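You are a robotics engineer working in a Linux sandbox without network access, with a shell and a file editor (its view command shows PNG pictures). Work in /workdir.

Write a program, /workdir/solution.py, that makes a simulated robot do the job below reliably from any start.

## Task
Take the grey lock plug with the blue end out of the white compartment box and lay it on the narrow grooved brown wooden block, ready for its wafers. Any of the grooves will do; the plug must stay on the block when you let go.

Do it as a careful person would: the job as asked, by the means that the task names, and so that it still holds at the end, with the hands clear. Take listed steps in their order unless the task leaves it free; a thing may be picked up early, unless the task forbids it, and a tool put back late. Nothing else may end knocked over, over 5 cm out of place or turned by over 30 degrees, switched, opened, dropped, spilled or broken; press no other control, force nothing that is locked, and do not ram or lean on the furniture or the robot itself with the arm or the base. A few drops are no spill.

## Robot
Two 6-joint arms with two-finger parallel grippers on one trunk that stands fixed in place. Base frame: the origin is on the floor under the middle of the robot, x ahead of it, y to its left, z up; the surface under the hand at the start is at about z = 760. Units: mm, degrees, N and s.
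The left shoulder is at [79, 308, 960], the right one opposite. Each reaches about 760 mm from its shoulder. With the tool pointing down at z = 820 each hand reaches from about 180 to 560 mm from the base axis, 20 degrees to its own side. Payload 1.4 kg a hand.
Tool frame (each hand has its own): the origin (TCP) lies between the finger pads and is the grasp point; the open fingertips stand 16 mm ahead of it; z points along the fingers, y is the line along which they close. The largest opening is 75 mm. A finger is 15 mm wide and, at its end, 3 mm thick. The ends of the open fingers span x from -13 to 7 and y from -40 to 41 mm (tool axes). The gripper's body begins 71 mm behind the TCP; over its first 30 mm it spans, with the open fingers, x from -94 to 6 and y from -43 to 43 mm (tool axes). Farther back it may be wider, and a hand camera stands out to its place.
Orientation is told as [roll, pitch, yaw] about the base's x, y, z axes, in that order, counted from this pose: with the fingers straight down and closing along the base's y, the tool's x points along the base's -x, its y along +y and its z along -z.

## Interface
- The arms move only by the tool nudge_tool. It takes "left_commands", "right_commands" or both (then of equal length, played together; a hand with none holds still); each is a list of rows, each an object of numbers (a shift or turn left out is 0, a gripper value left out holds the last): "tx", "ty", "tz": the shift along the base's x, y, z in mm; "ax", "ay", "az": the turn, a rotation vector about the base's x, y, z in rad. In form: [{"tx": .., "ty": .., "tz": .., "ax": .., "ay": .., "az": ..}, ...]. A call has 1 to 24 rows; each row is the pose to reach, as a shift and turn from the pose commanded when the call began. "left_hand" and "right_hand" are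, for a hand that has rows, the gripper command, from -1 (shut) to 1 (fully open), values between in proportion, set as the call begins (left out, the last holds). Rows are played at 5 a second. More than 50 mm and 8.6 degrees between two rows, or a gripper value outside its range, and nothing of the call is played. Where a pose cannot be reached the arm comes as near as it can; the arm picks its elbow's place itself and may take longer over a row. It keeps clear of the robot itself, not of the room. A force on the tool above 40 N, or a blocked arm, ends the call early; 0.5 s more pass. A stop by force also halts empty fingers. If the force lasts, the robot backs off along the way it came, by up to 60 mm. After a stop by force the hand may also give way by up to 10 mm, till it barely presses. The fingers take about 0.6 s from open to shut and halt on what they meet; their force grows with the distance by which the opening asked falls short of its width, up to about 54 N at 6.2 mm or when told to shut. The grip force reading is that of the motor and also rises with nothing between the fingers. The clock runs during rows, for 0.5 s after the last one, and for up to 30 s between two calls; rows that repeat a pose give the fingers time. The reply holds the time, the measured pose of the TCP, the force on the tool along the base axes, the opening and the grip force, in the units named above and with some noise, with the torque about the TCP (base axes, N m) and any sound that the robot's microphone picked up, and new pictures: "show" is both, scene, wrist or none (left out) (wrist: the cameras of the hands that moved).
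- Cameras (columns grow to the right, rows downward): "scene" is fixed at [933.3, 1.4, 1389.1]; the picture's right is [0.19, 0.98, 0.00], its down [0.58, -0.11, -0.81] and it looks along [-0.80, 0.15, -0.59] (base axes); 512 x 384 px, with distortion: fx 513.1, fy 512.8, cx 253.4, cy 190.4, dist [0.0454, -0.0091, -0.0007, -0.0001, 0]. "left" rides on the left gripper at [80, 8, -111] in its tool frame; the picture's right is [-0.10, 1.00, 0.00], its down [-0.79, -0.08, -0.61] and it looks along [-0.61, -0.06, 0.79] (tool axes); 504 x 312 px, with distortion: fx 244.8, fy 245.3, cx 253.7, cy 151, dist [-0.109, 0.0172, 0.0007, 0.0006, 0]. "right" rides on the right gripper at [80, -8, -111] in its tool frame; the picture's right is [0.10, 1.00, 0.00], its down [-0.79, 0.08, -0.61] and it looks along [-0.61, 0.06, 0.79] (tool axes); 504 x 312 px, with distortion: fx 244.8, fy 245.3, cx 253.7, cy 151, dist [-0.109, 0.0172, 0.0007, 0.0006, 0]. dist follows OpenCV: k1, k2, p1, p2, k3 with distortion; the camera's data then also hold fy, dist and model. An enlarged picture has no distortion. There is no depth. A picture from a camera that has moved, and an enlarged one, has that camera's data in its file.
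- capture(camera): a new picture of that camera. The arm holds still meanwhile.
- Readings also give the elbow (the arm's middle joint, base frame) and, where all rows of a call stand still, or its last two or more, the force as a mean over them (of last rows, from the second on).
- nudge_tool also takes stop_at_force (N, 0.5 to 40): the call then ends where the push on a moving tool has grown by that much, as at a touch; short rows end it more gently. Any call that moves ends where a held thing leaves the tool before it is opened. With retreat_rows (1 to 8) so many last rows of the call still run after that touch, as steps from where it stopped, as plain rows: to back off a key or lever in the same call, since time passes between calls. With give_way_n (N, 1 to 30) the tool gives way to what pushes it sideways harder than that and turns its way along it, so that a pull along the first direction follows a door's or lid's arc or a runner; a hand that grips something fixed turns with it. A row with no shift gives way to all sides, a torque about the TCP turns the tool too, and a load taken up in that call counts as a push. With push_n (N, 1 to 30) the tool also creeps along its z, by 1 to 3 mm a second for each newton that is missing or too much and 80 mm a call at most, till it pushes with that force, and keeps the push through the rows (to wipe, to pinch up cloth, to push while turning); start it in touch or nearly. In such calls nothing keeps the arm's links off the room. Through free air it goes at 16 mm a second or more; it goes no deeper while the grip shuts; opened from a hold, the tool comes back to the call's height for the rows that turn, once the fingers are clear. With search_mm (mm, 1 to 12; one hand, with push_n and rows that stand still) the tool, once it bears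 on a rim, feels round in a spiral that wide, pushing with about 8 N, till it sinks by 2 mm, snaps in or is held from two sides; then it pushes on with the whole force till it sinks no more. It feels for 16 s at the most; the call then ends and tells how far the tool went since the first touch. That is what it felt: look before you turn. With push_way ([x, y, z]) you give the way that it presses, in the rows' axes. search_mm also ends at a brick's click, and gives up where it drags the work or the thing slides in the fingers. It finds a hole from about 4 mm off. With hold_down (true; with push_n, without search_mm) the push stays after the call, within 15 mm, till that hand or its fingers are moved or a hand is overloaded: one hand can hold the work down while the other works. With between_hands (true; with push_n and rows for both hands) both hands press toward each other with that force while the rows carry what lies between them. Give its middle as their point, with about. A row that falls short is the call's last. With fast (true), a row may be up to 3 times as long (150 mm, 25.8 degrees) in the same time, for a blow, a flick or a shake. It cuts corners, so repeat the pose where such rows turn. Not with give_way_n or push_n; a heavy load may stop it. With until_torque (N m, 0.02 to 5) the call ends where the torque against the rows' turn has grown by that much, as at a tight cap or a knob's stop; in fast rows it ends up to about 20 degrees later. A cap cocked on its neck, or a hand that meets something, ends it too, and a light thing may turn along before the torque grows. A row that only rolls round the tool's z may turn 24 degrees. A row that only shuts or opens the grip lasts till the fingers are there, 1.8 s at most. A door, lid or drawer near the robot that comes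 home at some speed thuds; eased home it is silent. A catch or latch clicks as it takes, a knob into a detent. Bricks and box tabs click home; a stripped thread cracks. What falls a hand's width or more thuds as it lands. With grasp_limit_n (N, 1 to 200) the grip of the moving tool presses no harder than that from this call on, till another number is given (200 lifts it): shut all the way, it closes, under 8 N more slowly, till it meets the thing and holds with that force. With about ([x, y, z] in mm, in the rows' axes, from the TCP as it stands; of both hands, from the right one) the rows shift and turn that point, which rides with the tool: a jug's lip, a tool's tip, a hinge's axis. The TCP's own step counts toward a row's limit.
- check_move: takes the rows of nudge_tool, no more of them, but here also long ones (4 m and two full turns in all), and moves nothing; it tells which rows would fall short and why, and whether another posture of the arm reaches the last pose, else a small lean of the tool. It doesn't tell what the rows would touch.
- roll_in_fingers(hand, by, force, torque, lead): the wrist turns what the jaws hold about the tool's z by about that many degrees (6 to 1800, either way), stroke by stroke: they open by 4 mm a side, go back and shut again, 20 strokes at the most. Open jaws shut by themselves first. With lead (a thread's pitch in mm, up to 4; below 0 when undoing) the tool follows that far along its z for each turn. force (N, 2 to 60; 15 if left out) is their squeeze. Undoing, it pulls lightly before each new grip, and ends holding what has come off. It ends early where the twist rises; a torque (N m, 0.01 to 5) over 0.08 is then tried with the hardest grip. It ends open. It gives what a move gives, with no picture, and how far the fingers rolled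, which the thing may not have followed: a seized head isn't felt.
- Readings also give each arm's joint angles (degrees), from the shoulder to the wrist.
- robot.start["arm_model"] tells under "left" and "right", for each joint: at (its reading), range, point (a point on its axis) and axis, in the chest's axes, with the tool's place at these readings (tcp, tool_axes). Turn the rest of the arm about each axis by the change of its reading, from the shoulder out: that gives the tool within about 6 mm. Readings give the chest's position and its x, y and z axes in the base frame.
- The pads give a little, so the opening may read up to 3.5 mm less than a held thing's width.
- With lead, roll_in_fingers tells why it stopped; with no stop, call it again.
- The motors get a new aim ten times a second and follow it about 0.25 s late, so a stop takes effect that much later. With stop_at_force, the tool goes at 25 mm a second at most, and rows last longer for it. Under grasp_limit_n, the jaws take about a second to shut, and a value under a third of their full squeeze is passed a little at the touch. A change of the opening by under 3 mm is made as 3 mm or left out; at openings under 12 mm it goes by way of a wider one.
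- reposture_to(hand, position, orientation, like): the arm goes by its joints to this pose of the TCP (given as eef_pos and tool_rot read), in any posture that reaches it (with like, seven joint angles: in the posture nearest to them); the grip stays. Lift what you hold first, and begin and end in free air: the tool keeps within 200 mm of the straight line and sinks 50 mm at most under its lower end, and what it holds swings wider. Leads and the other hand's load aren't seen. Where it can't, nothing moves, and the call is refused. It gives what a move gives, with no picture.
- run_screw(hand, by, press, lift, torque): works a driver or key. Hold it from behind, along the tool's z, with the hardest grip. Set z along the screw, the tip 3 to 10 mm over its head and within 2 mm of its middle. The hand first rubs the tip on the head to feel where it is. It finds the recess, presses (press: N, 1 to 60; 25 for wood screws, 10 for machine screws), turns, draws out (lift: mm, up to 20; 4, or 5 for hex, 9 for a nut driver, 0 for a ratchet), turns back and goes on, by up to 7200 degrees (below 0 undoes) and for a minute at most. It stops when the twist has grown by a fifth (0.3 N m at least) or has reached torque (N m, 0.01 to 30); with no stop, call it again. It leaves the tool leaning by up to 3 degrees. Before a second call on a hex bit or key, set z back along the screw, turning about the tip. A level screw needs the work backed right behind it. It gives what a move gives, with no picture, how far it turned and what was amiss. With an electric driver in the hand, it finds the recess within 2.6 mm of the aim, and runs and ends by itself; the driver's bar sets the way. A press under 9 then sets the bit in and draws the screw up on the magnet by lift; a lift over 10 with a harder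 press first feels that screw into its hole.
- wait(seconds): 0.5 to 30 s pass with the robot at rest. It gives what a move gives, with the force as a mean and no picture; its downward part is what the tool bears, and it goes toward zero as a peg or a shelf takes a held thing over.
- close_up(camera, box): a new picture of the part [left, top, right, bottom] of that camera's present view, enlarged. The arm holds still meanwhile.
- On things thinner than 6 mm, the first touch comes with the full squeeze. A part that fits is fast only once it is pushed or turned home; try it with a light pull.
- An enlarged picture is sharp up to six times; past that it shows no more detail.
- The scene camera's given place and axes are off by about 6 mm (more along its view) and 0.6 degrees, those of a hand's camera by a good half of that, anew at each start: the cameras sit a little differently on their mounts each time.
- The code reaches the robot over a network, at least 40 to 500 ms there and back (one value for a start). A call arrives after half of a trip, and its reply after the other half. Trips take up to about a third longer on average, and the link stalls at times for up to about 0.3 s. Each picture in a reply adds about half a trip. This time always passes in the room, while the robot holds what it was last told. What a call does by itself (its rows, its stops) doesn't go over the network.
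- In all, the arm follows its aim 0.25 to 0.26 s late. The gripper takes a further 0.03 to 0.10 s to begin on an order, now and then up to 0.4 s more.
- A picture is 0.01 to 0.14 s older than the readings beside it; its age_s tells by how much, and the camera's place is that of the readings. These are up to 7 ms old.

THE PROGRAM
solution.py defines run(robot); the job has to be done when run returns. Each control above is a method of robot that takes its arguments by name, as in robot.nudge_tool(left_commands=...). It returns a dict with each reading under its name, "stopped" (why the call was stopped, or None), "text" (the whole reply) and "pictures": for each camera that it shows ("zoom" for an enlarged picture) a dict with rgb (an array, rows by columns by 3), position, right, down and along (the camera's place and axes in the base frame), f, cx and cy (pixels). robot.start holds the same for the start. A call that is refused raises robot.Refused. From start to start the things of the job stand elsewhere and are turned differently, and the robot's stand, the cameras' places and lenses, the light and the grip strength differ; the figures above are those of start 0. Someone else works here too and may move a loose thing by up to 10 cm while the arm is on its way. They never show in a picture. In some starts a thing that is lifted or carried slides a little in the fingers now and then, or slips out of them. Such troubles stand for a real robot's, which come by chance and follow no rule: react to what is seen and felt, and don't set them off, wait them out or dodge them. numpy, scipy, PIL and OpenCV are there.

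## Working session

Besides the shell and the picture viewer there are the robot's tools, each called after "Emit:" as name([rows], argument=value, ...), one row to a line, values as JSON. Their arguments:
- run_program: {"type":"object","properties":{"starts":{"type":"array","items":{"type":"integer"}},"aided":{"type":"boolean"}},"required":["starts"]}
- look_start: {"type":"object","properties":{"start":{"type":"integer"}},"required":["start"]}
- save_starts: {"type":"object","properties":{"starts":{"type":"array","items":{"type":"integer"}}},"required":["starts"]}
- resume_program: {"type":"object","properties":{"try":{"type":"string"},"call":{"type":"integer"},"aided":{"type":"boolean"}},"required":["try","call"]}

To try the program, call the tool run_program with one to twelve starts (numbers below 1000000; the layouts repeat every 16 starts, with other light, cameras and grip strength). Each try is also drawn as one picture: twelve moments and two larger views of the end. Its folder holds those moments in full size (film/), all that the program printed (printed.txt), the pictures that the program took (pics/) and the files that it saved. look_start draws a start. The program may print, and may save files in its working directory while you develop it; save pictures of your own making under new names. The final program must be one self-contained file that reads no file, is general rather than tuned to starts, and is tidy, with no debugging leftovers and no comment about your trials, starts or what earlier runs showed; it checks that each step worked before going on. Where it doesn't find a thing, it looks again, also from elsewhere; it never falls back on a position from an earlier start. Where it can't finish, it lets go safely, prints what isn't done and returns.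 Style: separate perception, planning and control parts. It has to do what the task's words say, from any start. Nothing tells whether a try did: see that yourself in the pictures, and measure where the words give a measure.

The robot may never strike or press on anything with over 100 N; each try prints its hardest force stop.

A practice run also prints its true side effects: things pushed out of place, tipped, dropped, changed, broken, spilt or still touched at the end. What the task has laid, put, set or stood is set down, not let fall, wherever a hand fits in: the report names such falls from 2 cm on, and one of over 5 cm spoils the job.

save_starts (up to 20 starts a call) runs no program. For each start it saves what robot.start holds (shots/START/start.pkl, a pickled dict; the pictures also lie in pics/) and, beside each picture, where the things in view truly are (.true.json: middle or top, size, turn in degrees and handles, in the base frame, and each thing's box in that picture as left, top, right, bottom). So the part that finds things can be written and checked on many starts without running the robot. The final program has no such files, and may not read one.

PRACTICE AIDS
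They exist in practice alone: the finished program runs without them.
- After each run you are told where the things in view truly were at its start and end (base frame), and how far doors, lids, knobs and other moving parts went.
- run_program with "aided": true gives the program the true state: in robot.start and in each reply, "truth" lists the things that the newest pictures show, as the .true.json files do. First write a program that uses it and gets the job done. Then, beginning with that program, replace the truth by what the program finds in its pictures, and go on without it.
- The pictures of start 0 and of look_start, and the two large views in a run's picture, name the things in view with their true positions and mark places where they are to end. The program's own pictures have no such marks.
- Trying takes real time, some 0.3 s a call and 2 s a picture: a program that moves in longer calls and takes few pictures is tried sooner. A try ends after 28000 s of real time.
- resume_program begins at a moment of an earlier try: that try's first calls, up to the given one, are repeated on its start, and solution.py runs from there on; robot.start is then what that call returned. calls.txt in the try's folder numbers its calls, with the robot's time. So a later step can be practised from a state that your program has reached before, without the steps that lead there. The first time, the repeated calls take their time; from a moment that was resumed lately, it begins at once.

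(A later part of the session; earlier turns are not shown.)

```bash
cd /workdir; ls; wc -l src/*; cat src/a_geometry.py src/b_vision.py
```

```text
build.sh
dev.py
hook.py
kin.py
mont.py
pics
runs
shots
solution.py
src
start0
summ.sh
   83 src/a_geometry.py
  288 src/b_vision.py
  175 src/c_detect.py
   96 src/d_cameras.py
  119 src/e_plan.py
   89 src/f_control.py
  220 src/g_job.py
 1070 total
from dataclasses import dataclass

import cv2
import numpy as np
from scipy import ndimage
from scipy.spatial.transform import Rotation

# ---------------------------------------------------------------------------
# Geometry
# ---------------------------------------------------------------------------

BENCH_Z = 760.0
UP = np.array([0.0, 0.0, 1.0])
FINGERS_DOWN = np.diag([-1.0, 1.0, -1.0])


def unit(v):
    return v / np.maximum(np.linalg.norm(v, axis=-1, keepdims=True), 1e-9)


def rotation(vector):
    return Rotation.from_rotvec(vector).as_matrix()


def rotation_vector(matrix):
    return Rotation.from_matrix(matrix).as_rotvec()


def about_z(degrees):
    return rotation(UP * np.radians(degrees))


def about_x(degrees):
    return rotation([np.radians(degrees), 0.0, 0.0])


def about_y(degrees):
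    return rotation([0.0, np.radians(degrees), 0.0])


def wrap(degrees):
    return (degrees + 180.0) % 360.0 - 180.0


def bearing(vector):
    return np.degrees(np.arctan2(vector[1], vector[0]))


class Pose:
    """A rigid transform: the columns of R are its axes and p is its origin."""

    def __init__(self, R, p):
        self.R = np.asarray(R, float)
        self.p = np.asarray(p, float)

    def __matmul__(self, other):
        return Pose(self.R @ other.R, self.apply(other.p))

    def inverse(self):
        return Pose(self.R.T, -self.R.T @ self.p)

    def apply(self, points):
        return np.asarray(points, float) @ self.R.T + self.p

    def shifted(self, shift):
        return Pose(self.R, self.p + shift)

    def toward(self, other, share):
        turn = rotation_vector(other.R @ self.R.T)
        return Pose(rotation(turn * share) @ self.R, self.p + (other.p - self.p) * share)

    def angle_to(self, other):
        return np.degrees(np.linalg.norm(rotation_vector(other.R @ self.R.T)))

    @property
    def heading(self):
        """Direction of the x axis seen from above, in degrees."""
        return bearing(self.R[:, 0])


ORIGIN = Pose(np.eye(3), np.zeros(3))


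# ---------------------------------------------------------------------------
# Perception: pictures, shapes and the fitting of shapes to pictures
# ---------------------------------------------------------------------------

def camera_pose(picture):
    axes = np.column_stack([picture["right"], picture["down"], picture["along"]])
    return Pose(Rotation.from_matrix(axes).as_matrix(), picture["position"])


class View:
    """A picture with its camera. Colours are log ratios, which shadows hardly change."""

    LIGHT, BLUE, RED = 0, 1, 2

    def __init__(self, picture, pose=None):
        self.pose = pose or camera_pose(picture)
        self.focal = np.array([picture["f"], picture.get("fy", picture["f"])], float)
        self.centre = np.array([picture["cx"], picture["cy"]], float)
        self.radial = np.asarray(picture.get("dist", (0.0, 0.0)), float)[:2]
        self.rgb = np.asarray(picture["rgb"], np.float32)
        self.size = np.array(self.rgb.shape[1::-1])
        red, green, blue = cv2.split(np.log(cv2.GaussianBlur(self.rgb, (0, 0), 0.7) + 10.0))
        self.colours = cv2.merge([(red + green + blue) / 3, blue - red, red - green])
        self.covered = np.zeros(self.rgb.shape[:2], np.uint8)

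    def _spread(self, flat):
        r2 = np.minimum((flat ** 2).sum(-1, keepdims=True), 2.5)
        return 1 + self.radial[0] * r2 + self.radial[1] * r2 ** 2

    def project(self, points):
        local = (points - self.pose.p) @ self.pose.R
        flat = local[..., :2] / np.maximum(local[..., 2:], 1.0)
        return flat * self._spread(flat) * self.focal + self.centre

    def ray(self, pixel):
        bent = flat = (np.asarray(pixel, float) - self.centre) / self.focal
        for _ in range(8):
            flat = bent / self._spread(flat)
        return unit(self.pose.R @ np.append(flat, 1.0))

    def point_at_height(self, pixel, z):
        ray = self.ray(pixel)
        return self.pose.p + ray * (z - self.pose.p[2]) / min(ray[2], -0.05)

    def scale_at(self, point):
        """Pixels per millimetre."""
        return self.focal[0] / max((point - self.pose.p) @ self.pose.R[:, 2], 1.0)

    def cover(self, convex_parts, margin=3):
        """Marks what these parts (each a set of corner points) hide."""
        for corners in convex_parts:
            hull = cv2.convexHull(np.clip(self.project(corners), -9000, 9000).astype(np.int32))
            cv2.fillConvexPoly(self.covered, hull, 1)
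            cv2.polylines(self.covered, [hull], True, 1, 2 * margin)

    def shows(self, pixels):
        inside = ((pixels > 1) & (pixels < self.size - 2)).all(-1)
        index = np.clip(np.rint(pixels), 0, self.size - 1).astype(int)
        return inside & (self.covered[index[..., 1], index[..., 0]] == 0)

    def sample(self, pixels):
        grid = pixels.reshape(-1, pixels.shape[-2], 2).astype(np.float32)
        values = cv2.remap(self.colours, grid, None, cv2.INTER_LINEAR, borderMode=cv2.BORDER_REPLICATE)
        return values.reshape(pixels.shape[:-1] + (3,))


SAMPLES = 7
ANY_EDGE = (1.0, 0.5, 1.0)
GREY_EDGE = (0.5, 1.2, 1.0)
BLUE_EDGE = (0.0, 0.3, 0.0)


def line_pieces(start, end, count):
    """Cuts a straight edge into pieces of SAMPLES points each, sparing its very ends."""
    share = np.linspace(0.06, 0.94, count * SAMPLES)[:, None]
    return (np.asarray(start) * (1 - share) + np.asarray(end) * share).reshape(count, SAMPLES, 3)


class Shape:
    """A solid with known edges. edges() gives its pieces and the colour weights of each."""

    def unhidden(self, points, eye):
        steps = np.r_[0.3, 0.6, 1:8:0.75, 8:36:2.0][:, None]
        along = points[..., None, :] + unit(eye - points)[..., None, :] * steps
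        return ~self.contains(along).any(-1)


class Block(Shape):
    """Origin in the middle of the ribs' tops; x along the grooves, y along the block, z up."""

    WIDTH, LENGTH, HEIGHT = 22.0, 100.0, 18.0
    GROOVE_WIDTH, GROOVE_DEPTH, PITCH = 12.8, 6.5, 30.0
    BEVEL = 0.3
    REST_Z = BENCH_Z + HEIGHT

    def __init__(self):
        w, half, floor = self.WIDTH / 2 - self.BEVEL, self.LENGTH / 2 - self.BEVEL, -self.GROOVE_DEPTH
        self.grooves = np.array([-self.PITCH, 0.0, self.PITCH])
        walls = (self.grooves[:, None] + np.array([-1, 1]) * (self.GROOVE_WIDTH / 2 + self.BEVEL)).ravel()
        self.ribs = np.r_[-half, walls, half].reshape(4, 2)
        pieces = []
        for low, high in self.ribs:
            pieces += [line_pieces((-w, y, 0), (w, y, 0), 2) for y in (low, high)]
            pieces += [line_pieces((x, low, 0), (x, high, 0), 1) for x in (-w, w)]
        for low, high in walls.reshape(3, 2):
            pieces += [line_pieces((x, low, floor), (x, high, floor), 1) for x in (-w, w)]
        foot = -self.HEIGHT
        for side in (-1, 1):
            pieces.append(line_pieces((side * w, -half, foot), (side * w, half, foot), 5))
            pieces.append(line_pieces((-w, side * half, foot), (w, side * half, foot), 1))
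            pieces += [line_pieces((x, side * half, foot), (x, side * half, 0), 1) for x in (-w, w)]
        self.pieces = np.concatenate(pieces)

    def edges(self, eye):
        return self.pieces, np.tile(ANY_EDGE, (len(self.pieces), 1))

    def contains(self, points):
        x, y, z = np.moveaxis(points, -1, 0)
        skin = self.BEVEL + 0.05
        off_groove = np.abs(np.abs(np.abs(y) - self.PITCH / 2) - self.PITCH / 2)
        top = np.where(off_groove < self.GROOVE_WIDTH / 2 + skin, -self.GROOVE_DEPTH, 0.0)
        return ((np.abs(x) < self.WIDTH / 2 - skin) & (np.abs(y) < self.LENGTH / 2 - skin)
                & (z > -self.HEIGHT - 9) & (z < top - 0.05))


class Plug(Shape):
    """Origin in its middle; x along its axis toward the blue flange. Its parts: from x, to x, radius."""

    FLANGE = (12.75, 15.9, 7.4)
    BODY = (-11.7, 12.75, 6.3)
    NECK = (-13.65, -11.7, 4.15)
    STUB = (-16.5, -13.65, 2.2)
    CHAMFER = 0.35
    REST_Z = BENCH_Z + 9.0

    def __init__(self, flange_only=False):
        self.flange_only = flange_only

    def edges(self, eye):
        toward = np.arctan2(eye[2], eye[1])
        edges = []

        def ring(x, radius, angles):
            return np.stack(np.broadcast_arrays(x, radius * np.cos(angles), radius * np.sin(angles)), -1)

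        def half_seen(radius):
            return np.arccos(min(radius / np.hypot(eye[1], eye[2]), 0.9))

        def arc(x, radius, near, count):
            middle, half = (toward, half_seen(radius)) if near else (toward + np.pi, np.pi - half_seen(radius))
            return ring(x, radius, middle + half * np.linspace(-0.9, 0.9, count * SAMPLES)).reshape(count, -1, 3)

        def sides(low, high, radius, count):
            angles = toward + half_seen(radius) * np.array([-1, 1])
            return np.concatenate([line_pieces(ring(low, radius, a), ring(high, radius, a), count) for a in angles])

        low, high, radius = self.FLANGE
        edges += [(sides(*self.FLANGE, 1), BLUE_EDGE), (arc(low - 0.1, self.BODY[2], True, 5), BLUE_EDGE),
                  (arc(low, radius, eye[0] > low, 5), BLUE_EDGE), (arc(high, radius, eye[0] < high, 5), BLUE_EDGE)]
        if not self.flange_only:
            edges.append((sides(*self.BODY, 5), GREY_EDGE))
            for (low, _, radius), count in ((self.BODY, 4), (self.NECK, 3)):
                edges.append((arc(low - self.CHAMFER, radius - self.CHAMFER, True, count), ANY_EDGE))
                if eye[0] < low:
                    edges.append((arc(low, radius, False, count), GREY_EDGE))
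        return (np.concatenate([pieces for pieces, _ in edges]),
                np.concatenate([np.tile(weight, (len(pieces), 1)) for pieces, weight in edges]))

    def contains(self, points):
        x, off_axis = points[..., 0], np.hypot(points[..., 1], points[..., 2])
        return np.any([(x > low + 0.05) & (x < high - 0.05) & (off_axis < radius - 0.1)
                       for low, high, radius in (self.FLANGE, self.BODY, self.NECK, self.STUB)], axis=0)


class Fingers(Shape):
    """Both fingers at a given opening, in the tool frame."""

    # Cuts across a finger: z, its least x, and how far its inner and outer faces lie beyond the opening.
    CUTS = ((16.0, -4.9, 0.0, 2.7), (-11.5, -32.0, 1.1, 7.65),
            (-35.0, -53.0, 1.6, 17.5), (-52.0, -92.0, 2.0, 24.0))
    FLAT_X = 7.0

    def __init__(self, opening):
        self.corners = np.array([[[(x, side * (opening / 2 + out), z) for x in (self.FLAT_X, least) for out in faces]
                                  for z, least, *faces in self.CUTS] for side in (-1, 1)])

    def parts(self):
        """The fingers and the gripper's body as convex parts."""
        body = np.array([(x, y, z) for x in (-94, 10) for y in (-55, 55) for z in (-100, -56)], float)
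        return [body] + [finger[k:k + 2].reshape(-1, 3) for finger in self.corners for k in range(3)]

    def edges(self, eye):
        pieces = []
        for finger in self.corners:
            flat_in, flat_out, back_in = (finger[:, k] for k in range(3))
            pieces += [line_pieces(flat_in[0], flat_out[0], 1)] * 2
            pieces += [line_pieces(flat_in[0], back_in[0], 2), line_pieces(back_in[0], back_in[1], 4),
                       line_pieces(flat_out[0], flat_out[1], 4), line_pieces(flat_out[1], flat_out[2], 4)]
        pieces = np.concatenate(pieces)
        return pieces, np.tile(ANY_EDGE, (len(pieces), 1))

    def unhidden(self, points, eye):
        return np.ones(points.shape[:-1], bool)


@dataclass
class Fit:
    pose: Pose
    support: float
    seen: float
    information: np.ndarray = None


def edge_evidence(view, shape, pose, reach):
    """Looks across each visible edge piece, up to reach pixels, for the likeliest edge.

    Gives per piece: its middle, its normal in the picture, the edge's offset and how clear it is;
    and the share of the shape's visible outline that the picture shows.
    """
    eye = pose.inverse().apply(view.pose.p)
    pieces, weights = shape.edges(eye)
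    points = pose.apply(pieces)
    pixels = view.project(points)
    facing = shape.unhidden(pieces, eye)
    usable = facing & view.shows(pixels)
    keep = usable.sum(1) >= 4
    if keep.sum() < 5:
        return None
    seen = keep.sum() / max((facing.sum(1) >= 4).sum(), 1)
    points, pixels, usable, weights = points[keep], pixels[keep], usable[keep], weights[keep]
    normals = unit(np.gradient(pixels, axis=1))[..., ::-1] * (1, -1)
    step = max(0.5, reach / 12)
    offsets = np.arange(-np.ceil((reach + 2) / step), np.ceil((reach + 2) / step) + 1) * step
    across = view.sample(pixels[:, :, None] + normals[:, :, None] * offsets[:, None])
    share = usable / usable.sum(1, keepdims=True)
    profile = np.einsum("gk,gksc->gsc", share, across)
    slope = ndimage.gaussian_filter1d(profile, max(0.8 / step, 0.8), axis=1, order=1, mode="nearest")
    strength = np.linalg.norm(slope * weights[:, None], axis=2) / step
    before, here, after = strength[:, :-2], strength[:, 1:-1], strength[:, 2:]
    clarity = here / (here + 0.03) * ((here >= before) & (here > after))
    best = np.argmax(clarity * np.exp(-2.0 * (offsets[1:-1] / reach) ** 2), axis=1)
    rows = np.arange(len(best))
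    a, b, c = before[rows, best], here[rows, best], after[rows, best]
    offset = offsets[1:-1][best] + step * np.clip(0.5 * (a - c) / np.minimum(a - 2 * b + c, -1e-9), -1, 1)
    middle = np.einsum("gk,gkc->gc", share, points)
    return middle, unit(np.einsum("gk,gkc->gc", share, normals)), offset, clarity[rows, best], seen


def fit_shape(sightings, guess, spread, reaches):
    """Moves a shape till its edges lie on those in the pictures.

    sightings: pairs of a view and the shape as it was then.
    spread: how far the guess may be off, along (mm) and about (degrees) the shape's own axes.
    reaches: how far to look for edges in each round, in mm.
    """
    prior = np.diag(1 / np.r_[spread[:3], np.radians(spread[3:])] ** 2)
    pose = guess
    for reach in reaches:
        rows, errors, clarity, seen = [], [], [], 0.0
        for view, shape in sightings:
            scale = view.scale_at(pose.p)
            found = edge_evidence(view, shape, pose, max(reach * scale, 1.5))
            if found is None:
                continue
            middle, normal, offset, clear, share = found
            moves = np.concatenate([np.broadcast_to(pose.R.T, (len(middle), 3, 3)),
                                    np.cross(pose.R.T, (middle - pose.p)[:, None]) / 10], axis=1)
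            flow = (view.project(middle[:, None] + 0.1 * moves) - view.project(middle)[:, None]) / 0.1
            rows.append(np.einsum("gmc,gc->gm", flow, normal) * (1, 1, 1, 10, 10, 10) / scale)
            errors.append(offset / scale)
            clarity.append(clear)
            seen = max(seen, share)
        if not rows:
            return Fit(guess, 0.0, 0.0)
        rows, errors, clarity = np.concatenate(rows), np.concatenate(errors), np.concatenate(clarity)
        pixel = 1 / max(view.scale_at(pose.p) for view, _ in sightings)
        noise = max(0.3 * reach, 0.5 * pixel, 0.12)
        drift = np.r_[pose.R.T @ (guess.p - pose.p), rotation_vector(pose.R.T @ guess.R)]
        change = np.zeros(6)
        for trust in (3.0, 2.0, 1.3, 1.0):
            weight = clarity / (1 + ((errors - rows @ change) / (trust * noise)) ** 2) / noise ** 2
            information = (rows.T * weight) @ rows
            change = np.linalg.solve(information + prior, (rows.T * weight) @ errors + prior @ drift)
        pose = pose @ Pose(rotation(change[3:]), change[:3])
    miss = (errors - rows @ change) / max(0.35, 0.9 * pixel)
    return Fit(pose, float(np.mean(clarity * np.exp(-0.5 * miss ** 2))), seen, information)
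```

```bash
cd /workdir; cat src/c_detect.py src/d_cameras.py
```

```text
# ---------------------------------------------------------------------------
# Perception: finding the plug and the block
# ---------------------------------------------------------------------------

WORK_AREA = np.array([[120.0, -520.0], [680.0, 520.0]])
COARSE = (4.0, 3.0, 2.0, 1.5, 1.0)
FINE = (1.2, 0.8, 0.6, 0.5, 0.5)


def in_work_area(point):
    return bool(((point[:2] > WORK_AREA[0]) & (point[:2] < WORK_AREA[1])).all())


def brownness(colours):
    return colours[..., View.RED] - 0.4 * colours[..., View.BLUE]


def block_candidates(view, count=3):
    """Places where a block-sized bar is browner than all round it: (score, pose), best first."""
    cell, height = 2.0, Block.REST_Z - 5
    xs, ys = (np.arange(low - 60, high + 60, cell) for low, high in WORK_AREA.T)
    ground = np.stack(np.broadcast_arrays(xs, ys[:, None], height), -1)
    valid = view.shows(view.project(ground)) & ((ground - view.pose.p) @ view.pose.R[:, 2] > 50)
    if valid.sum() < 500:
        return []
    crop = ndimage.find_objects(valid.astype(int))[0]
    ground, valid = ground[crop], valid[crop]
    brown = brownness(view.sample(view.project(ground)))
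    brown = np.maximum(brown, np.percentile(brown[valid], 40))
    layers = np.dstack([brown * valid, valid]).astype(np.float32)
    rows, columns = valid.shape
    side = int(np.hypot(rows, columns))

    # Patches in the block's axes as (middle, size): four on the block and six round it.
    patches = [((0, y), (18, 26)) for y in (-36, -12, 12, 36)]
    patches += [((x, y), (10, 50)) for x in (-24, 24) for y in (-24, 24)]
    patches += [((0, y), (18, 10)) for y in (-62, 62)]
    best, best_heading = np.full(valid.shape, -1.0), np.zeros(valid.shape)
    for heading in range(0, 180, 6):
        turn = cv2.getRotationMatrix2D((columns / 2, rows / 2), heading, 1.0)
        turn[:, 2] += (side - columns) / 2, (side - rows) / 2
        turned = cv2.warpAffine(layers, turn, (side, side))
        means = {}
        for size in {size for _, size in patches}:
            total, cover = cv2.split(cv2.blur(turned, (int(size[0] / cell), int(size[1] / cell))))
            means[size] = np.where(cover > 0.3, total / np.maximum(cover, 0.3), np.nan)
        levels = np.array([np.roll(means[size], (-int(y / cell), -int(x / cell)), (0, 1))
                           for (x, y), size in patches])
        inside, outside = levels[:4], levels[4:]
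        known = ~np.isnan(outside)
        usual = np.nansum(outside, 0) / np.maximum(known.sum(0, dtype=np.float32), 1)
        brownest = np.where(known, outside, usual).max(0)
        score = (inside.min(0) - (brownest + usual) / 2) + (inside.mean(0) - usual)
        score = np.where(known.sum(0) >= 4, np.nan_to_num(score, nan=-1.0), -1.0).astype(np.float32)
        score = cv2.warpAffine(score, turn, (columns, rows), flags=cv2.WARP_INVERSE_MAP | cv2.INTER_LINEAR)
        best_heading[score > best] = heading
        best = np.maximum(best, score)
    peaks = np.argwhere((best == ndimage.maximum_filter(best, 25)) & (best > 0.1))
    found = [(best[i, j], Pose(about_z(best_heading[i, j]), ground[i, j] + 5 * UP)) for i, j in peaks]
    return sorted((item for item in found if in_work_area(item[1].p)), key=lambda item: -item[0])[:count]


def ribs_are_brown(view, block, pose):
    """Guards against a fit that is off by one groove: each rib in sight must look like wood."""
    xs = np.linspace(-8, 8, 5)[:, None]
    ribs = [np.stack(np.broadcast_arrays(xs, np.linspace(low + 2, high - 2, 5), 0.0), -1)
            for low, high in block.ribs]
    around = np.array([[(x, y, -block.HEIGHT) for y in np.linspace(-60, 60, 9)] for x in (-42, -34, 34, 42)])

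    def level(points):
        pixels = view.project(pose.apply(points))
        shown = view.shows(pixels)
        return np.median(brownness(view.sample(pixels))[shown]) if shown.sum() >= 4 else np.nan

    levels, bench = np.array([level(rib) for rib in ribs]), level(around)
    if np.isnan(levels[[0, 3]]).any():
        return False
    return bool(np.isnan(bench) or np.nanmin(levels) - bench > 0.3 * max(np.nanmax(levels) - bench, 0.1))


def ranked_fits(sightings, guesses, spread, reaches):
    return sorted((fit_shape(sightings, guess, spread, reaches) for guess in guesses), key=lambda fit: -fit.support)


def best_of_fits(sightings, guesses, spread):
    rough = ranked_fits(sightings, guesses, spread, COARSE)
    return ranked_fits(sightings, [fit.pose for fit in rough[:3]], spread, FINE)


def block_in(view, expected=None):
    """The block's pose in a close-up, or None."""
    block, spread = Block(), (12, 12, 12, 4, 4, 6)

    def seeds():
        if expected is not None:
            yield expected
        yield from (pose for _, pose in block_candidates(view, 2))

    for seed in seeds():
        shifts = [(0, 0), (-4, 0), (4, 0), (0, -4), (0, 4)]
        guesses = [seed.shifted(seed.R @ (x, y, 0)) for x, y in shifts]
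        sight = unit(seed.p - view.pose.p)
        guesses += [seed.shifted(sight * depth) for depth in (-12, 12)]
        for fit in best_of_fits([(view, block)], guesses, spread):
            if fit.support > 0.55 and fit.seen > 0.35 and ribs_are_brown(view, block, fit.pose):
                return fit
    return None


def flange_candidates(view, count=4):
    """Small spots that are much bluer than all round them: (score, place), best first."""
    blue = 0.3 * view.colours[..., View.BLUE] - view.colours[..., View.RED]
    middle = view.point_at_height(view.size / 2, Plug.REST_Z)
    size = int(np.clip(22 * view.scale_at(middle), 13, 201)) | 1
    rise = blue - cv2.morphologyEx(blue, cv2.MORPH_OPEN, np.ones((size, size), np.uint8))
    score = cv2.GaussianBlur(np.minimum(rise, blue - np.median(blue) - 0.1), (0, 0), size / 25)
    found = []
    for row, column in np.argwhere((score == ndimage.maximum_filter(score, size)) & (score > 0.2)):
        parts, _ = ndimage.label(score > 0.6 * score[row, column])
        pixel = np.argwhere(parts == parts[row, column]).mean(0)[::-1]
        place = view.point_at_height(pixel, Plug.REST_Z + 2)
        if in_work_area(place):
            found.append((score[row, column], place))
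    return sorted(found, key=lambda item: -item[0])[:count]


def plug_in(view, expected=None):
    """The pose of a lying plug in a close-up, or None. The flange is fitted first, then the rest."""
    spread, pivot = (10, 10, 10, 0.1, 3, 10), np.array([np.mean(Plug.FLANGE[:2]), 0.0, 0.0])
    for score, place in flange_candidates(view, 2):
        if score < 0.5:
            break
        sight = unit(place - view.pose.p)
        if expected is not None and np.linalg.norm(np.cross(expected.p - place, sight)) < 30:
            place = place + sight * ((expected.apply(pivot + 3 * UP) - place) @ sight)
        axes = [about_z(heading) @ about_y(-2) for heading in range(0, 360, 30)]
        guesses = [Pose(R, place - R @ (pivot + 3 * UP)) for R in axes]
        flanges = ranked_fits([(view, Plug(flange_only=True))], guesses, (4, 4, 4, 0.1, 1, 10), (4, 2.5, 1.5, 1))
        guesses = [fit.pose @ Pose(R, pivot - R @ pivot) for fit in flanges[:3]
                   for R in map(about_z, range(-15, 16, 6))]
        fit = ranked_fits([(view, Plug())], guesses, spread, (1.2, 0.8, 0.6))[0]
        guesses = [fit.pose.shifted(sight * depth / view.scale_at(place) ** 0.5) for depth in (-16, -8, 0, 8, 16)]
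        fit = ranked_fits([(view, Plug())], guesses, spread, FINE)[0]
        if fit.support > 0.5 and fit.seen > 0.6:
            return fit
    return None


def held_plug_in(view, expected):
    """The pose of the plug between the fingers, where it can only have slid or swung; or None."""
    guesses = [expected @ Pose(about_y(pitch), (x, 0.0, z)) for pitch in (0, -7, 7, -15, 15, -25, 25)
               for x, z in ((0, 0), (-3, 0), (3, 0), (0, -3), (-7, 0), (7, 0), (3, -3))]
    fits = ranked_fits([(view, Plug())], guesses, (2, 0.3, 2, 0.1, 3, 0.5), (1.5, 1.0, 0.7, 0.5))

    def merit(fit):
        return fit.support - 0.015 * np.linalg.norm(fit.pose.p - expected.p) - 0.006 * fit.pose.angle_to(expected)

    best = max(fits, key=merit)
    return best if best.support > 0.4 else None


def lies_in_groove(plug, block):
    local = block.inverse() @ plug
    x, y, z = local.p
    return bool(abs(x) < 8 and np.abs(y - Block().grooves).min() < 3 and abs(z) < 6 and abs(local.R[1, 0]) < 0.2)


def fingers_in(sightings, sight_axes):
    """Where the fingers really are, in the tool frame that the camera's data imply; or None."""
    steps = (-4.5, 0.0, 4.5)
    guesses = [ORIGIN.shifted(sight_axes @ (a, b, c)) for a in steps for b in steps for c in steps]
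    fit = best_of_fits(sightings, guesses, (4, 4, 4, 0.4, 0.4, 0.4))[0]
    return fit if fit.support > 0.65 else None


# ---------------------------------------------------------------------------
# Perception: the cameras
# ---------------------------------------------------------------------------

class Camera:
    """A camera that stands still."""

    def __init__(self, robot, name):
        self.robot, self.name = robot, name
        self.first = robot.start["pictures"][name]

    def pose(self):
        return camera_pose(self.first)

    def view_of(self, picture):
        return View(picture)

    def whole(self):
        return self.view_of(self.robot.capture(camera=self.name)["pictures"][self.name])

    def enlarge(self, point, radius):
        """An enlarged picture of a ball round this point, or None where that is out of sight."""
        lens = View(self.first, self.pose())
        middle = lens.project(point)
        if (point - lens.pose.p) @ lens.pose.R[:, 2] < 40 or not lens.shows(middle):
            return None
        size = lens.size * np.clip(2 * radius * lens.scale_at(point) / lens.size[1], 1 / 6, 0.9)
        corner = np.clip(middle - size / 2, 0, lens.size - size)
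        box = [int(round(edge)) for edge in np.r_[corner, corner + size]]
        return self.robot.close_up(camera=self.name, box=box)["pictures"]["zoom"]

    def close_up(self, point, radius):
        picture = self.enlarge(point, radius)
        return picture and self.view_of(picture)


class HandCamera(Camera):
    """A camera on a hand. What it finds is placed relative to the fingers, whatever the arm's errors."""

    def __init__(self, robot, arm):
        super().__init__(robot, arm.side)
        self.arm = arm
        self.told_mount = tool_pose(robot.start, arm.side).inverse() @ camera_pose(self.first)
        self.mount = self.told_mount
        self.finger_sightings = []

    def pose(self):
        return self.arm.pose @ self.mount

    def view_of(self, picture):
        self.arm.pose = camera_pose(picture) @ self.told_mount.inverse()
        view = View(picture, self.pose())
        view.cover([self.arm.pose.apply(part) for part in Fingers(self.arm.opening).parts()])
        return view

    def calibrate(self):
        """Corrects the mount by the outline of the open fingers. Tells whether that was clear."""
        picture = self.enlarge(self.arm.pose.apply((7.0, 0.0, 0.0)), 38.0)
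        self.finger_sightings.append((View(picture, self.told_mount), Fingers(self.arm.opening)))
        fit = fingers_in(self.finger_sightings[-2:], self.told_mount.R)
        if fit:
            self.mount = fit.pose.inverse() @ self.told_mount
        return fit is not None


@dataclass
class Target:
    """A kind of thing to look for."""

    name: str
    radius: float
    candidates: callable
    fit_in: callable
    reversible: bool = False


PLUG = Target("plug", 27.0, lambda view: [place for _, place in flange_candidates(view, 3)], plug_in)
BLOCK = Target("block", 55.0, lambda view: [pose.p for _, pose in block_candidates(view)], block_in, True)


def look_for(target, camera, expected=None):
    """The thing's pose as this camera sees it from where it is, or None."""
    def places():
        if expected is not None:
            yield expected.p, expected
        yield from ((place, None) for place in target.candidates(camera.whole()))

    for place, hint in places():
        view = camera.close_up(place, target.radius)
        fit = view and target.fit_in(view, hint)
        if fit:
            reversed_ = target.reversible and expected is not None and fit.pose.R[:, 0] @ expected.R[:, 0] < 0
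            return Pose(fit.pose.R @ about_z(180.0 * reversed_), fit.pose.p)
    return None
```

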